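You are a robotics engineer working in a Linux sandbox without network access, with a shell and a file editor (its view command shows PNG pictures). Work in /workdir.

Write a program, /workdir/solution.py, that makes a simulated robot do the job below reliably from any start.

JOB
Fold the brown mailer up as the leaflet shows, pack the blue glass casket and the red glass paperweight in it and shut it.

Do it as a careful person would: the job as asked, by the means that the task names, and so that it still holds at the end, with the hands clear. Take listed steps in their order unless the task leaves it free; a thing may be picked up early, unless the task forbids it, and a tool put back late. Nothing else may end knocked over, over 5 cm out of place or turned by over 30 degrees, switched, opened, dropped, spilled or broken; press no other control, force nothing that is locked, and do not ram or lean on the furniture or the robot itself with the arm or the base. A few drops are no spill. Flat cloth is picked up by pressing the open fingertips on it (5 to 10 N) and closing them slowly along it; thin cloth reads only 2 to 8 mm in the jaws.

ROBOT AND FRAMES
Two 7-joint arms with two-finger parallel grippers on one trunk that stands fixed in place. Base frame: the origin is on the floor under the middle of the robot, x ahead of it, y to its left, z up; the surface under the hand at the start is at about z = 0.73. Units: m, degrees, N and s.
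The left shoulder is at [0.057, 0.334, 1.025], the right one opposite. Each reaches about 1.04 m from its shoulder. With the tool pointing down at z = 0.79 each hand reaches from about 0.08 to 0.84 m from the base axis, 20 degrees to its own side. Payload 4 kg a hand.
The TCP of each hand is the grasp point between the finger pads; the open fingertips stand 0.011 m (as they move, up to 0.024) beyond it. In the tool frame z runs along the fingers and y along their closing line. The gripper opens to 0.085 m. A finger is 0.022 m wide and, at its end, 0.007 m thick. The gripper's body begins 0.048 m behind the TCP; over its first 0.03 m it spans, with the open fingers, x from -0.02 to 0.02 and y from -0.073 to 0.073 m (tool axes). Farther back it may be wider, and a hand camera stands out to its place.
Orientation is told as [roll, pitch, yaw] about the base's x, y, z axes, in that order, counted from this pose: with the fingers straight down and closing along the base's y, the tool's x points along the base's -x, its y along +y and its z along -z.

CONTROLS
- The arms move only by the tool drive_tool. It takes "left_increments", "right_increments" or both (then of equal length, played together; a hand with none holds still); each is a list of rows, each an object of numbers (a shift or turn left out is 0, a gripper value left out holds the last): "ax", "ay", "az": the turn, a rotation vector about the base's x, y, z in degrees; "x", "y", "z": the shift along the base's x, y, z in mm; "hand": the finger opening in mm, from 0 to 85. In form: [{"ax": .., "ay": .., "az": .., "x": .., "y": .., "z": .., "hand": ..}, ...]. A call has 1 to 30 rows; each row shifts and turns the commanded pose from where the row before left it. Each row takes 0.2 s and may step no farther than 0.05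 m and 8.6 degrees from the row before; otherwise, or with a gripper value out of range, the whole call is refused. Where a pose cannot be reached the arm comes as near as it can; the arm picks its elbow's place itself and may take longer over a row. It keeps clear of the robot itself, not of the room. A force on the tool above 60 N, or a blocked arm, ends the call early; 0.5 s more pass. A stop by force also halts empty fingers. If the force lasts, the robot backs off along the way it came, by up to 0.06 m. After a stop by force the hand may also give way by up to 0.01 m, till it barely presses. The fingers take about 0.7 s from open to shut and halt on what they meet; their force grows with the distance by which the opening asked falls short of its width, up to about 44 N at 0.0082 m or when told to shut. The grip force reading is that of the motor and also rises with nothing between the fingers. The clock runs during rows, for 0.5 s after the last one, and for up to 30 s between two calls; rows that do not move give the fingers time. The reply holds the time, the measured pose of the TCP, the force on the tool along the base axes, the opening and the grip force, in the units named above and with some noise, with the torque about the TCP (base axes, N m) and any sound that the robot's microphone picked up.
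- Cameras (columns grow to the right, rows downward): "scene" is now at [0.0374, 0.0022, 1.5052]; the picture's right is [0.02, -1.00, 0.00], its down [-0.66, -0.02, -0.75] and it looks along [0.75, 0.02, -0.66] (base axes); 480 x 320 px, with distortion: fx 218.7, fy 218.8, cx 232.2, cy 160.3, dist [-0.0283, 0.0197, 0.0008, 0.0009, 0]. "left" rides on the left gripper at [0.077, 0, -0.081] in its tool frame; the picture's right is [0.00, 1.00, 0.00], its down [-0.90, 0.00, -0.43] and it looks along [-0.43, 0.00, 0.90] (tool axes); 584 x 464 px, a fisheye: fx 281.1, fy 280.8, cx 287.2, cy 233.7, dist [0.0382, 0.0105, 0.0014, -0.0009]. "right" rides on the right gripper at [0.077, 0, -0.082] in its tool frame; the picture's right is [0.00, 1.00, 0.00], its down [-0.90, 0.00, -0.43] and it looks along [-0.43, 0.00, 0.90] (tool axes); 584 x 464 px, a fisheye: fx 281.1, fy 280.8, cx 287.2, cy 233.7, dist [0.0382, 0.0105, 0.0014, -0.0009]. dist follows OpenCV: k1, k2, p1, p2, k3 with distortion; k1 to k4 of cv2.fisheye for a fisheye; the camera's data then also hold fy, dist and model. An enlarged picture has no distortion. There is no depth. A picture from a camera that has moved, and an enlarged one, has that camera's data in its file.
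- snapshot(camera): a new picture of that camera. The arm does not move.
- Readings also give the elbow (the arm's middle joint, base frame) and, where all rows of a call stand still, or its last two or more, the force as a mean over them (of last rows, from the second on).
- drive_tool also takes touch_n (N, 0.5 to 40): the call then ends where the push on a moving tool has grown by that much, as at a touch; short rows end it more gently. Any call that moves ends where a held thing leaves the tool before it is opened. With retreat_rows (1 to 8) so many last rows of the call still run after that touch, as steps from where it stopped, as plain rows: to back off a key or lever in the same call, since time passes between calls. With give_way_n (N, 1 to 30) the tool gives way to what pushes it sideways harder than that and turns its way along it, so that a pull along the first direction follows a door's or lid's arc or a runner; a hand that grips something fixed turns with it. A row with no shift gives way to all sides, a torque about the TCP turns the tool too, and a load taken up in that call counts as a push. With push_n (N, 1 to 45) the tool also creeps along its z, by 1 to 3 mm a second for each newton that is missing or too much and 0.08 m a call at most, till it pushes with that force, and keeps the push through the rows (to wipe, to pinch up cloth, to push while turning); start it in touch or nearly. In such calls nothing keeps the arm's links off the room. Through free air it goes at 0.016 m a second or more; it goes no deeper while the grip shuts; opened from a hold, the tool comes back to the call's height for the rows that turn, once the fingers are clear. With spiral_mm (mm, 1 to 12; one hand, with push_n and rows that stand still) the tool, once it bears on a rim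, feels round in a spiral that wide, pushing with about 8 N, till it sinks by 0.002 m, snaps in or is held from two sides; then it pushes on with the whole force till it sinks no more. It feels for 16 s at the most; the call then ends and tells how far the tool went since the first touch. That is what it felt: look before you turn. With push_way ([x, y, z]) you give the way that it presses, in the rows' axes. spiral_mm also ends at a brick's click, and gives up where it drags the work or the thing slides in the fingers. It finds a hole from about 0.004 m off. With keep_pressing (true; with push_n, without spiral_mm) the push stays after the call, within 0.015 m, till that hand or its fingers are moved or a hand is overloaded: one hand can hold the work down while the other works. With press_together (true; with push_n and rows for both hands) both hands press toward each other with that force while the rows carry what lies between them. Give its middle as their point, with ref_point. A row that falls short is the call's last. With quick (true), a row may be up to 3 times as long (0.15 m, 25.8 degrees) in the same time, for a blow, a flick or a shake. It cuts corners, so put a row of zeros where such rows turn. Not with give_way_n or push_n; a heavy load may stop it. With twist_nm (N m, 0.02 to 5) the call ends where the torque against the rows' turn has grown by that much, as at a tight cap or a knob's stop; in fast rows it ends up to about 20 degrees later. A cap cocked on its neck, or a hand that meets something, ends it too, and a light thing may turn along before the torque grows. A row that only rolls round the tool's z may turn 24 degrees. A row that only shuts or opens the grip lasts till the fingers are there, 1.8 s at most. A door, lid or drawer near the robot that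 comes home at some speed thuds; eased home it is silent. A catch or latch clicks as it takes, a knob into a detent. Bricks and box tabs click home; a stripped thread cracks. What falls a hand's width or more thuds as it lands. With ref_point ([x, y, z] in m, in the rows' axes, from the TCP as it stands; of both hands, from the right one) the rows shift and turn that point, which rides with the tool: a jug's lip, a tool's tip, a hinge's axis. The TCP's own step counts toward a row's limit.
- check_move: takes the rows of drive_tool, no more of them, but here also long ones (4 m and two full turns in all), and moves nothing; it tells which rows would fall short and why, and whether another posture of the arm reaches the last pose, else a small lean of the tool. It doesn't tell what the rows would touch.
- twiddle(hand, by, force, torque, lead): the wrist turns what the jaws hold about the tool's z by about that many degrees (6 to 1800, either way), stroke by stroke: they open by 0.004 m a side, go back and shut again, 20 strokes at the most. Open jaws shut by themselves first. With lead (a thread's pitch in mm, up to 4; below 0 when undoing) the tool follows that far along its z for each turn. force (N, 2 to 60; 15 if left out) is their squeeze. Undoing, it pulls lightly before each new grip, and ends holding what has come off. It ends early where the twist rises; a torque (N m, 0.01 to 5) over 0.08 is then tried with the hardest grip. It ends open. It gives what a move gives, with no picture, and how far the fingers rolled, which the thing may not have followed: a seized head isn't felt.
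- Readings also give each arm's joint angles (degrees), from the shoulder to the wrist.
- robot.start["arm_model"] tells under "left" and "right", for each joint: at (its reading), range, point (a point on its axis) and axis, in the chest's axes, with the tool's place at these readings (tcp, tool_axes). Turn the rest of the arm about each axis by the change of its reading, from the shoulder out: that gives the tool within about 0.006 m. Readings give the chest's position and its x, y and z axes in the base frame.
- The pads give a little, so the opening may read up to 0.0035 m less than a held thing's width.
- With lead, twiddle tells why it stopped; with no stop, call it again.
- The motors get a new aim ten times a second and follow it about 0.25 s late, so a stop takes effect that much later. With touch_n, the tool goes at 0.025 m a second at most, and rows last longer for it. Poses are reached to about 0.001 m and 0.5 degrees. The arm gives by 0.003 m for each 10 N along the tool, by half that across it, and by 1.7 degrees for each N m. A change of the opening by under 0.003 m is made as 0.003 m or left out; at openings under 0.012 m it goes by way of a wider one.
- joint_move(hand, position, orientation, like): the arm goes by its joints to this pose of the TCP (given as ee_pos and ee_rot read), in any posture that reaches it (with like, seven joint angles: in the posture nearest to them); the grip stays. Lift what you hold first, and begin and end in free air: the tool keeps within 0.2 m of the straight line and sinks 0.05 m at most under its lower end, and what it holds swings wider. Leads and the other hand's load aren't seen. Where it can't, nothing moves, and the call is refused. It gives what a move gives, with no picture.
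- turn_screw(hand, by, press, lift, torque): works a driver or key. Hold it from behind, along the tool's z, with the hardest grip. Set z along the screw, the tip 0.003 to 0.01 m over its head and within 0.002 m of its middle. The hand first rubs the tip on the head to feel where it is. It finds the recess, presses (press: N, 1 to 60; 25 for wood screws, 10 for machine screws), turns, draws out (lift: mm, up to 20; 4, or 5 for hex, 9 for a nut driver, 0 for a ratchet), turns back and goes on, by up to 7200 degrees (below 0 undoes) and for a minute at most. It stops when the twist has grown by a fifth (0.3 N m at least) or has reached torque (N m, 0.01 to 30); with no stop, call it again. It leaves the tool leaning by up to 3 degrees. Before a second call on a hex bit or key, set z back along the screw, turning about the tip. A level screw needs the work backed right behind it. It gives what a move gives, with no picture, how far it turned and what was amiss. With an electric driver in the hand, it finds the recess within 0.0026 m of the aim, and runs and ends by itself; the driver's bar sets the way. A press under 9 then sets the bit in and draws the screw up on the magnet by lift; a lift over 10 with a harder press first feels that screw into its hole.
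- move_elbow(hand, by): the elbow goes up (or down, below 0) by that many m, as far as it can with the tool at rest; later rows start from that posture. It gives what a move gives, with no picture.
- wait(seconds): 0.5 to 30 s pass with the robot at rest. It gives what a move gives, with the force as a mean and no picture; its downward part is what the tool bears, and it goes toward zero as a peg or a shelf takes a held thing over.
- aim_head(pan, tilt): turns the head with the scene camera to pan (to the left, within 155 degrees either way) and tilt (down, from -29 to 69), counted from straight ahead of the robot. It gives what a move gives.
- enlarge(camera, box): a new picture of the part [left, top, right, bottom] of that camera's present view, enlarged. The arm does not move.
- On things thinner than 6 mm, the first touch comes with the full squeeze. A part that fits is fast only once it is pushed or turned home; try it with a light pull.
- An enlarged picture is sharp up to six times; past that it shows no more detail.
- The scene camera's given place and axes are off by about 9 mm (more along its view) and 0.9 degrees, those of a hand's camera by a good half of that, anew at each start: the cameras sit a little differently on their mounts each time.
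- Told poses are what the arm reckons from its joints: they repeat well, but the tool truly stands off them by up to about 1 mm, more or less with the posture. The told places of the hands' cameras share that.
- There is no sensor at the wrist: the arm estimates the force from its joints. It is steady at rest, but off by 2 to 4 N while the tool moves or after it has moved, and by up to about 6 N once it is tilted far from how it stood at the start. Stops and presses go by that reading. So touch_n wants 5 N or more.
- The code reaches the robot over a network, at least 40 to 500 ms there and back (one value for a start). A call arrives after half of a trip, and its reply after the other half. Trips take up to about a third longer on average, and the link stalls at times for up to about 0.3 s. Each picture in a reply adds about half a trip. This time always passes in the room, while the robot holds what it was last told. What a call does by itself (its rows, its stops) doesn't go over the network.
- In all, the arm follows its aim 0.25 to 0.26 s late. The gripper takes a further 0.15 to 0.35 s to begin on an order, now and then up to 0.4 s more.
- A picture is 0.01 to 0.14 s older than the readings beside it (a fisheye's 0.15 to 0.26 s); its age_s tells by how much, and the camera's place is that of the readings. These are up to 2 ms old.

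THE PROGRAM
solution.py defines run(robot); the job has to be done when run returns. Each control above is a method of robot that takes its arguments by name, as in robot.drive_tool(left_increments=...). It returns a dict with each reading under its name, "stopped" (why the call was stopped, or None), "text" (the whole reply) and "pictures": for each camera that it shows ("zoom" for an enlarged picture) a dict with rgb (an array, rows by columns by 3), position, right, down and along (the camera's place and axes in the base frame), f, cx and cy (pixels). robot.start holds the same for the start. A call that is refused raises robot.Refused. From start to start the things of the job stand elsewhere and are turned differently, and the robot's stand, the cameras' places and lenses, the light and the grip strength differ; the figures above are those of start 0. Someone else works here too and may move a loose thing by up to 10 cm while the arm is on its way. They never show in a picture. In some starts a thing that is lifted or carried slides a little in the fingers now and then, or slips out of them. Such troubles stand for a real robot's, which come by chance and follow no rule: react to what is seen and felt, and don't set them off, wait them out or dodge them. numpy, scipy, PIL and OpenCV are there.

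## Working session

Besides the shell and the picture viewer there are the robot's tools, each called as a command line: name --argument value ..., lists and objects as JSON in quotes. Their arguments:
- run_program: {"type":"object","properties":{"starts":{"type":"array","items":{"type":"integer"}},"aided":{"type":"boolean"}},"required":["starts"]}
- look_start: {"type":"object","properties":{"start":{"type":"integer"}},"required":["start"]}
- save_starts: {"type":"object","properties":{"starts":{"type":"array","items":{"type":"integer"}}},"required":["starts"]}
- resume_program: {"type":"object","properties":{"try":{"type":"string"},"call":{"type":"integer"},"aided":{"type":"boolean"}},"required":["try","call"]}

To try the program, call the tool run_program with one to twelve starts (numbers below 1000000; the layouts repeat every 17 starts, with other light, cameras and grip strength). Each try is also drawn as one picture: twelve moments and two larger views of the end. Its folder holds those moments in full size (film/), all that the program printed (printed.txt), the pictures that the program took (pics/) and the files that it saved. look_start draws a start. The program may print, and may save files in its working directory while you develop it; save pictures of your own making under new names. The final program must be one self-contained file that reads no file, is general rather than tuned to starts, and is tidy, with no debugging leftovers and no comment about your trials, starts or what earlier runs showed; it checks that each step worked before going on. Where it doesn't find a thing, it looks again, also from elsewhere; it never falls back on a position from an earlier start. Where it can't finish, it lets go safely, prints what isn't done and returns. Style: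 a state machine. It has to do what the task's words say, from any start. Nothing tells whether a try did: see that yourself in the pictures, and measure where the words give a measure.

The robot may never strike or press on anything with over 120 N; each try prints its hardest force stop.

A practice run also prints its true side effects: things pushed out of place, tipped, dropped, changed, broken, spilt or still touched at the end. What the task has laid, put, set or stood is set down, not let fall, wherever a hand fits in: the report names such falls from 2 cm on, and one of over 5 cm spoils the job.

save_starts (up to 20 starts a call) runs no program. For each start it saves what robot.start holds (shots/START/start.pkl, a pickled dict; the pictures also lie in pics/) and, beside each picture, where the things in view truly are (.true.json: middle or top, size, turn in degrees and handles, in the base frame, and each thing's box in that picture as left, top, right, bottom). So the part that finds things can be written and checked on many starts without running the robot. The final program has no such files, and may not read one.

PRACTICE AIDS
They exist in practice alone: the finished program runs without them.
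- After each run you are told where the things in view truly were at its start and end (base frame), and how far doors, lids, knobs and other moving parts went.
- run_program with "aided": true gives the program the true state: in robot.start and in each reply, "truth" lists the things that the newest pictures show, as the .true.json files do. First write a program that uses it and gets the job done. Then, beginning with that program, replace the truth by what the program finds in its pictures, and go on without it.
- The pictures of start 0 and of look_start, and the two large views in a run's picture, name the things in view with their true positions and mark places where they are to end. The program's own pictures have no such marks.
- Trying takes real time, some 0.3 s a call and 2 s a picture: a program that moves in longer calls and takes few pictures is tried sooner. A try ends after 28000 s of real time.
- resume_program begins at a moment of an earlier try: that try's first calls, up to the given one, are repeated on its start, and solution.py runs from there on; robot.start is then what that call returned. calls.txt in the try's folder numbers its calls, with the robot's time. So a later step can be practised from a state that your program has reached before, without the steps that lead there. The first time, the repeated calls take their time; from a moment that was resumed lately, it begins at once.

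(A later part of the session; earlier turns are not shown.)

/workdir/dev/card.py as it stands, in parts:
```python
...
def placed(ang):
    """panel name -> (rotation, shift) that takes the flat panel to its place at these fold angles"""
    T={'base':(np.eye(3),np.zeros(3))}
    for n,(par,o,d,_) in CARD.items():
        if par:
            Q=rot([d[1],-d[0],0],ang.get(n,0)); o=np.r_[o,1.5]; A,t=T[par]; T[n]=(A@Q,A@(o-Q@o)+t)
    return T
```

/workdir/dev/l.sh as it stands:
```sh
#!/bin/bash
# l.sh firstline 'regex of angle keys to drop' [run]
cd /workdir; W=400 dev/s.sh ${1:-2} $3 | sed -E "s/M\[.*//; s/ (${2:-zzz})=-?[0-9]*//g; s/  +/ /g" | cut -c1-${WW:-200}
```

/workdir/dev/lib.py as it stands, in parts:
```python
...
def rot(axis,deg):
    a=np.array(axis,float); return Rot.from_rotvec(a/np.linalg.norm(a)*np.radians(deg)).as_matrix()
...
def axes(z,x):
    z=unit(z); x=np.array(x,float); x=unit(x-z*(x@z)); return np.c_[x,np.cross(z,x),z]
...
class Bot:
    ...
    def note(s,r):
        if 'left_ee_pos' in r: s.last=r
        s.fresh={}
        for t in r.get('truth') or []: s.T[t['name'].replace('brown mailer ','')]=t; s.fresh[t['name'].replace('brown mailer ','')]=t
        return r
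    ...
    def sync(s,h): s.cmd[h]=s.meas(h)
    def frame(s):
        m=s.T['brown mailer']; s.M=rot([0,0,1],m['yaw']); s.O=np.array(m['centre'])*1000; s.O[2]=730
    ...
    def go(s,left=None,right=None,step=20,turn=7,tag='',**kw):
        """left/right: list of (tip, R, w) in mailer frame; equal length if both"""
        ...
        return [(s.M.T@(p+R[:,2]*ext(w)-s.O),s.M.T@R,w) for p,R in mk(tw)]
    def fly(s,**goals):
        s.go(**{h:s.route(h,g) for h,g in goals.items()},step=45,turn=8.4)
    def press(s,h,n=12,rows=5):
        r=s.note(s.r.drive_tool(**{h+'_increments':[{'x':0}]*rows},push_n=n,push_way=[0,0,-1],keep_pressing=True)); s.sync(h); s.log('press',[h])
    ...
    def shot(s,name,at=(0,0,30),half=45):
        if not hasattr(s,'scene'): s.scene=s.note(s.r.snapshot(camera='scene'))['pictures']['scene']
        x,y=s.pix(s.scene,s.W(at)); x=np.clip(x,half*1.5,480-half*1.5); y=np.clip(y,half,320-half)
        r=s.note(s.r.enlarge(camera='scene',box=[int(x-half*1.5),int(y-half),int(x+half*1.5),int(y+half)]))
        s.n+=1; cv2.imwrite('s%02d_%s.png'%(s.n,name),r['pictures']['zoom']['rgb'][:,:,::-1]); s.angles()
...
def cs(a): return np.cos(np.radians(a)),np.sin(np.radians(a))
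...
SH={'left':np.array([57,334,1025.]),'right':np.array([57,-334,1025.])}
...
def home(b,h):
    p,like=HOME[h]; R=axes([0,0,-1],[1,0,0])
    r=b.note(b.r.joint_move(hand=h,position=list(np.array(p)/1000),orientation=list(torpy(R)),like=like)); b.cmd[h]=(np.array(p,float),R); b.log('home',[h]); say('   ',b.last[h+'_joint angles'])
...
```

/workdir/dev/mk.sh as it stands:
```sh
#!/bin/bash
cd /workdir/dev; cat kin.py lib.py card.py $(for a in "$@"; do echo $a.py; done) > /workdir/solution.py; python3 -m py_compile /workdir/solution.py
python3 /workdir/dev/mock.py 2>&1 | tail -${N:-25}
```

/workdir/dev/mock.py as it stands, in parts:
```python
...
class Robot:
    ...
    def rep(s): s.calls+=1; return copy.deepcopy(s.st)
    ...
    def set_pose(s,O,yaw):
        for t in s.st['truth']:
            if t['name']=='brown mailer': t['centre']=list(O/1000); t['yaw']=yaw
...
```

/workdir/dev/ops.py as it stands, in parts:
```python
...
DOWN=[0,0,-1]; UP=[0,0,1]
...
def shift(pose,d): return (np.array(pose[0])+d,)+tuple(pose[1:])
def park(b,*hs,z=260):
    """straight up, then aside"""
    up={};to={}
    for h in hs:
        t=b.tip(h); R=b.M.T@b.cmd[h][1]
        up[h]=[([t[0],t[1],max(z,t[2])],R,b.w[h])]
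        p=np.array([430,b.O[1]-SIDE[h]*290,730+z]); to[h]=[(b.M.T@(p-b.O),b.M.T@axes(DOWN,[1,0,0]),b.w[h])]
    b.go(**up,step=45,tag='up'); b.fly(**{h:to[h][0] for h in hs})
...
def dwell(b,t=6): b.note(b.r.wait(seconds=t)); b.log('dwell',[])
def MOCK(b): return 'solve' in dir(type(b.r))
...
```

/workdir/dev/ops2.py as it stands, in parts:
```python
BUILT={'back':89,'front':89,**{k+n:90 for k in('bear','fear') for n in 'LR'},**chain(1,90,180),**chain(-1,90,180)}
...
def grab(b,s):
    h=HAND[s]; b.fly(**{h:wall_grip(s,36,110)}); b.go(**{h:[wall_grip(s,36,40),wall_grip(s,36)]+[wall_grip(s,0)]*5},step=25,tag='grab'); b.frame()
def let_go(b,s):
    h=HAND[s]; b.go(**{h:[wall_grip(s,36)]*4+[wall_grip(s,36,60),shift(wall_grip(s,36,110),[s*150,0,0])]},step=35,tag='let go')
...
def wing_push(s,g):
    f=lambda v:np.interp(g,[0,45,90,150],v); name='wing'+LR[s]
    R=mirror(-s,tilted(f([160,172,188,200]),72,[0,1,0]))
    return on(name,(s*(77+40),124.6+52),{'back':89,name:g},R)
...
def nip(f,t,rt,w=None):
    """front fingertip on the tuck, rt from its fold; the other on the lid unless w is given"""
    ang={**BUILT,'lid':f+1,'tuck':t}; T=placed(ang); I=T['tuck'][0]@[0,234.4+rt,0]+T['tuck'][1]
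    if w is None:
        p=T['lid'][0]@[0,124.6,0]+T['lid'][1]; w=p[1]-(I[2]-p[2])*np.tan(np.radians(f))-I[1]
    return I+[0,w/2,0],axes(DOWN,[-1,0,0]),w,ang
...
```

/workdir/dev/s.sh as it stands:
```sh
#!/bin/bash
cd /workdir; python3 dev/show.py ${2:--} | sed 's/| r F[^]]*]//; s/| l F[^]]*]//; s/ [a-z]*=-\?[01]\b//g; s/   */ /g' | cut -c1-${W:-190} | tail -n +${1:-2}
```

View /workdir/runs/043_start5/film.png

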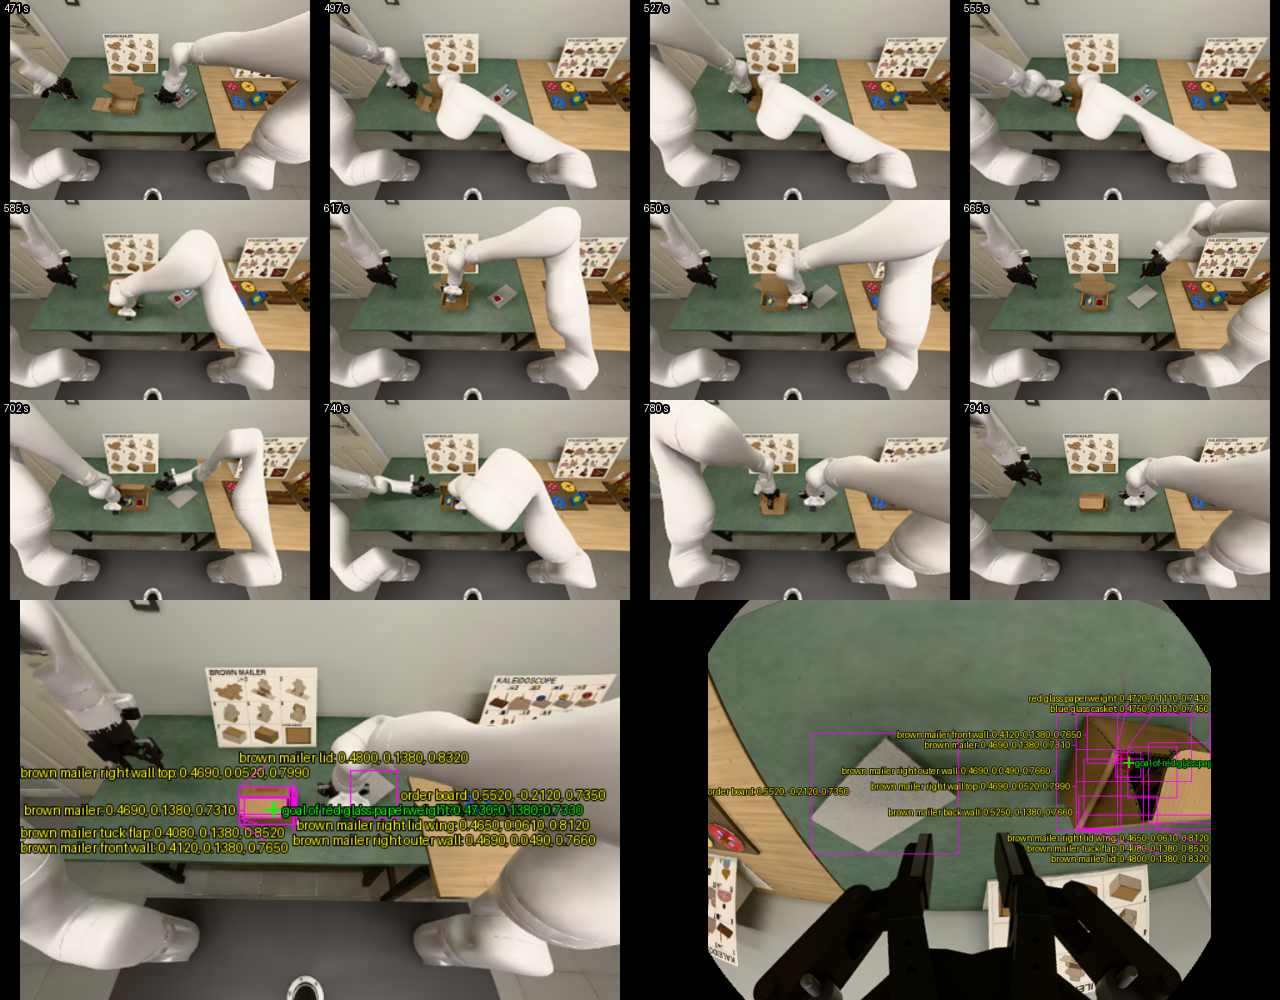

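```bash
cd /workdir/dev
grep -n . ../runs/043_start5/calls.txt | tail -22 | cut -c1-120
python3 - <<'E'
s=open('ops2.py').read()
i=s.index('def nip')
s=s[:i]+'''def nip(f,t,rt,lam=0,w=None):
    """front fingertip on the tuck, rt from its fold; the other on the lid unless w is given"""
    ang={**BUILT,'lid':f+1,'tuck':t}; T=placed(ang); I=T['tuck'][0]@[0,234.4+rt,0]+T['tuck'][1]; y=np.r_[0,cs(lam)]
    A,o=T['lid']
    if w is None: w=(o-I)@A[:,2]/(y@A[:,2])
    return I+y*w/2,rot([1,0,0],lam)@axes(DOWN,[-1,0,0]),w,ang
def on_lid(f,r,lam=0,w=76):
    ang={**BUILT,'lid':f+1,'tuck':float(np.interp(f,[60,90],[108,90]))}; A,o=placed(ang)['lid']
    return A@[0,234.4-r,0]+o-np.r_[0,cs(lam)]*w/2,rot([1,0,0],lam)@axes(DOWN,[-1,0,0]),w,ang
def shut(b,tau=111):
    p=shift(nip(0,55,45,0,70),[0,8,0]); b.fly(left=shift(p,[0,0,50])[:3])
    b.go(left=[p,nip(0,70,45,0,66),nip(0,85,44,0,62),nip(0,100,42,0,52),nip(0,108,42)],step=8,tag='tuck')
    b.go(left=[nip(f,108,40) for f in(4,8,12)],step=5,tag='l12'); b.ang.update(lid=13,tuck=110)
    let_go(b,1)
    b.go(left=[nip(f,tau-2,40,l) for f,l in((20,0),(25,3),(30,6),(35,9),(40,12),(45,15))],step=5,tag='l45')
    for q in((50,38,17),(55,37,19),(60,35,20)),((64,33,20),),((68,31,20),),((73,28,20),): b.go(left=[nip(f,tau,r,l) for f,r,l in q],step=5,tag='l%d'%q[-1][0])
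    b.go(left=[on_lid(73,45,8,48)]*3+[on_lid(73,45,0,76)]*3,step=5,tag='open')
    for fs in((76,80),(85,90),(93,96)): b.go(left=[on_lid(f,45) for f in fs],step=5,tag='l%d'%fs[-1])
    dwell(b,5); p=on_lid(90,45)[:3]; b.go(left=[shift(p,[0,0,60])],step=8,tag='off'); dwell(b,5)
'''
open('ops2.py','w').write(s)
s=open('lib.py').read()
s=s.replace("    def fly(s,**goals):\n","    def fly(s,**goals):\n        for h in goals: s.sync(h)\n")
open('lib.py','w').write(s)
E
cat > e17.py <<'E'
def run(robot):
    b=Bot(robot); b.frame()
    b.ang=dict(BUILT,wingL=90,wingR=90,tuck=55)
    if MOCK(b):
        for h in SH: home(b,h)
        robot.set_pose(np.array([480,130,731]),-90); b.note(robot.rep()); b.frame(); grab(b,1); b.fly(left=wing_push(-1,90)[:3])
    b.w={'left':0,'right':0}
    shut(b); dwell(b,30); park(b,'left'); b.shot('shut',(0,0,60),25)
E
N=20 ./mk.sh ops ops2 e17 | cut -c1-220
```

```text
273:273 736.1 s drive_tool
274:274 738.2 s drive_tool
275:275 740.1 s drive_tool
276:276 742.5 s drive_tool
277:277 747.2 s wait
278:278 749.8 s drive_tool
279:279 750.0 s enlarge
280:280 754.2 s drive_tool
281:281 758.0 s drive_tool
282:282 759.9 s drive_tool
283:283 762.9 s drive_tool
284:284 766.7 s drive_tool
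285:285 768.9 s drive_tool
286:286 771.6 s drive_tool
287:287 773.5 s drive_tool
288:288 774.7 s drive_tool
289:289 780.5 s wait
290:290 782.8 s drive_tool
291:291 788.5 s wait
292:292 790.0 s drive_tool
293:293 794.0 s drive_tool
294:294 794.2 s enlarge
CLEAR shut  l:tuck/link=1@1 l:tuck/fing=-8@4
CLEAR shut l12 R:wingR/body=-3@2
CLEAR shut let go r:wingR/body=-3@0
CLEAR shut off l:tuck/fing=-9@0
mock ok 27 calls 47 s
```

resume_program --try "043_start5" --call 279 --aided true

```text
start 5: the program ran to its end; ended at 829 s after 21 calls; force stops 0; side effects: none; picture: runs/044_start5/film.png
truly, at the start (base frame, m): brown mailer middle [0.465, 0.213, 0.731], turned -93.0 degrees; blue glass casket middle [0.581, -0.246, 0.752], turned -134.0 degrees; brown mailer inside top [0.469, 0.213, 0.733], turned -93.0 degrees; red glass paperweight middle [0.513, -0.166, 0.75], turned 124.0 degrees; brown mailer left back ear middle [0.561, 0.318, 0.731], turned to 0.0 degrees (shut 90.0, open 0.0); brown mailer left wall top middle [0.475, 0.373, 0.731], turned to 0.0 degrees (shut 90.0, open 0.0); brown mailer left lid wing middle [0.65, 0.304, 0.731], turned to 0.0 degrees (shut 90.0, open 0.0); brown mailer left inner wall middle [0.477, 0.409, 0.731], turned to 0.0 degrees (shut 90.0, open 0.0); brown mailer left outer wall middle [0.473, 0.335, 0.731], turned to -0.0 degrees (shut 90.0, open 0.0); brown mailer back wall middle [0.556, 0.208, 0.731], turned to -0.0 degrees (shut 90.0, open 0.0); brown mailer lid middle [0.645, 0.202, 0.731], turned to -0.0 degrees (shut 90.0, open 0.0); brown mailer left front ear middle [0.383, 0.328, 0.731], turned to -0.0 degrees (shut 90.0, open 0.0); brown mailer tuck flap middle [0.729, 0.197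, 0.731], turned to -0.0 degrees (shut 90.0, open 0.0); brown mailer right inner wall middle [0.454, 0.017, 0.731], turned to 0.0 degrees (shut 90.0, open 0.0); order board middle [0.552, -0.212, 0.735], turned -140.0 degrees; brown mailer front wall middle [0.375, 0.218, 0.731], turned to 0.0 degrees (shut 90.0, open 0.0)
truly, at the end (base frame, m): brown mailer middle [0.484, 0.138, 0.731], turned -90.0 degrees; brown mailer inside top [0.488, 0.138, 0.733], turned -90.0 degrees; red glass paperweight middle [0.487, 0.111, 0.743], turned 0.0 degrees; brown mailer right wall top middle [0.484, 0.053, 0.799], turned to 90.7 degrees (shut 90.0, open 0.0); brown mailer right front ear middle [0.452, 0.053, 0.764], turned to 89.5 degrees (shut 90.0, open 0.0); brown mailer right outer wall middle [0.484, 0.049, 0.766], turned to 89.6 degrees (shut 90.0, open 0.0); brown mailer right inner wall middle [0.484, 0.057, 0.766], turned to 88.7 degrees (shut 90.0, open 0.0); brown mailer right lid wing middle [0.486, 0.061, 0.772], turned to 90.6 degrees (shut 90.0, open 0.0); brown mailer right back ear middle [0.515, 0.053, 0.764], turned to 89.5 degrees (shut 90.0, open 0.0); order board middle [0.552, -0.212, 0.735], turned -140.0 degrees; brown mailer lid middle [0.485, 0.138, 0.797], turned to 91.4 degrees (shut 90.0, open 0.0); brown mailer front wall middle [0.427, 0.138, 0.765], turned to 89.4 degrees (shut 90.0, open 0.0); brown mailer tuck flap middle [0.43, 0.138, 0.764], turned to 88.2 degrees (shut 90.0, open 0.0); brown mailer left wall top middle [0.484, 0.223, 0.799], turned to 92.9 degrees (shut 90.0, open 0.0); brown mailer back wall middle [0.54, 0.138, 0.766], turned to 91.0 degrees (shut 90.0, open 0.0); brown mailer left front ear middle [0.453, 0.223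, 0.764], turned to 89.5 degrees (shut 90.0, open 0.0)
truly, parts that move: brown mailer left back ear turns from 90 (shut) to 0 (open) degrees: 0 at the start, 0 to 0 on the way, 0 at the end; brown mailer left wall top turns from 90 (shut) to 0 (open) degrees: 0 at the start, 0 to 94.8 on the way, 92.9 at the end; brown mailer left lid wing turns from 90 (shut) to 0 (open) degrees: 0 at the start, 0 to 151.3 on the way, 89.1 at the end; brown mailer left inner wall turns from 90 (shut) to 0 (open) degrees: 0 at the start, 0 to 86.5 on the way, 86.5 at the end; brown mailer left outer wall turns from 90 (shut) to 0 (open) degrees: -0 at the start, -0 to 90.3 on the way, 89.6 at the end; brown mailer back wall turns from 90 (shut) to 0 (open) degrees: -0 at the start, -0 to 91.1 on the way, 91 at the end; brown mailer lid turns from 90 (shut) to 0 (open) degrees: -0 at the start, -3.3 to 91.5 on the way, 91.4 at the end; brown mailer left front ear turns from 90 (shut) to 0 (open) degrees: -0 at the start, -0 to 89.5 on the way, 89.5 at the end
```

```bash
cd /workdir; dev/l.sh 1 'l[bf]e|r[bf]e|liw|riw|low|row|lwt|rwt' 044; grep -c . runs/044_start5/log.txt;  grep -o 'M\[.*' runs/044_start5/log.txt | tr '\n' ' '
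```

```text
/workdir/runs/044_start5
tuck t=758 | l tip[ 0. 37.1 169.3] F[-0.6 0.3 3.2] bw=90 fw=90 llw=87 lid=4 rlw=91 tf=103 
l12 t=760 | l tip[ -0.1 19.9 160. ] F[-1.7 -0.7 5.4] bw=91 fw=90 llw=87 lid=12 rlw=91 tf=106 
let go t=763 | r tip[235.4 -61.7 151.5] F[-0.3 -0.3 1.6] bw=91 fw=90 llw=87 lid=11 rlw=91 tf=106 
l45 t=766 | l tip[ -0. -17.5 120. ] F[-0.7 0.7 5.2] bw=91 fw=90 llw=88 lid=41 rlw=91 tf=109 
l60 t=768 | l tip[ 0.2 -24.3 100.5] F[-0.9 -0.9 6.7] bw=91 fw=90 llw=88 lid=55 rlw=91 tf=110 
l64 t=769 | l tip[ 0.4 -25.4 94.9] F[ 0.9 -1. 7.1] bw=91 fw=90 llw=88 lid=60 rlw=91 tf=108 
l68 t=770 | l tip[ 0.8 -25. 90.2] F[-0.1 -1.5 7. ] bw=91 fw=90 llw=89 lid=65 rlw=91 tf=106 
l73 t=772 | l tip[ -0.1 -25.3 82.6] F[-0.7 -0.1 2.6] bw=91 fw=89 llw=89 lid=71 rlw=91 tf=103 
open t=775 | l tip[ -0.4 -41.7 90.9] F[-0.5 0.3 1.1] fw=89 llw=89 lid=72 rlw=91 tf=103 
l80 t=776 | l tip[ -0.2 -43.9 84.6] F[-1.4 0.3 5. ] fw=89 llw=89 lid=76 rlw=91 tf=101 
l90 t=777 | l tip[ -0.1 -45.1 73.4] F[-1.5 -0.1 5. ] fw=89 llw=89 lid=86 rlw=91 tf=93 
l96 t=778 | l tip[ -0.2 -44.2 67.3] F[-2.1 -0.3 7.1] fw=89 llw=89 lid=92 rlw=91 tf=88 
dwell t=784 fw=89 llw=89 lid=92 rlw=91 tf=88 
off t=787 | l tip[ 0.2 -45.1 132.4] F[-0.7 -0.2 0.1] fw=89 llw=89 lid=91 rlw=91 tf=88 
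dwell t=792 fw=89 llw=89 lid=91 rlw=91 tf=88 
dwell t=823 fw=89 llw=89 lid=91 rlw=91 tf=88 
up t=825 | l tip[ -0.1 -45.1 261.8] F[-1. -0.2 0.8] fw=89 llw=89 lid=91 rlw=91 tf=88 
 bw=91 fw=89 lid=91 rlw=91 tf=88 

18
M[-0. -1.  2.] -90 0 M[-0. -1.  1.] -90 0 M[-0. -1.  1.] -90 0 M[0. 0. 1.] -90 0 M[0. 0. 1.] -90 0 M[0. 1. 1.] -90 0 M[0. 4. 1.] -90 0 M[0. 5. 1.] -90 0 M[0. 3. 1.] -90 0 M[0. 3. 1.] -90 0 M[0. 3. 1.] -90 0 M[0. 3. 1.] -90 0 M[0. 3. 1.] -90 0 M[0. 3. 1.] -90 0 M[0. 3. 1.] -90 0 M[0. 3. 1.] -90 0 M[0. 3. 1.] -90 0 M[0. 3. 1.] -90 0 
```

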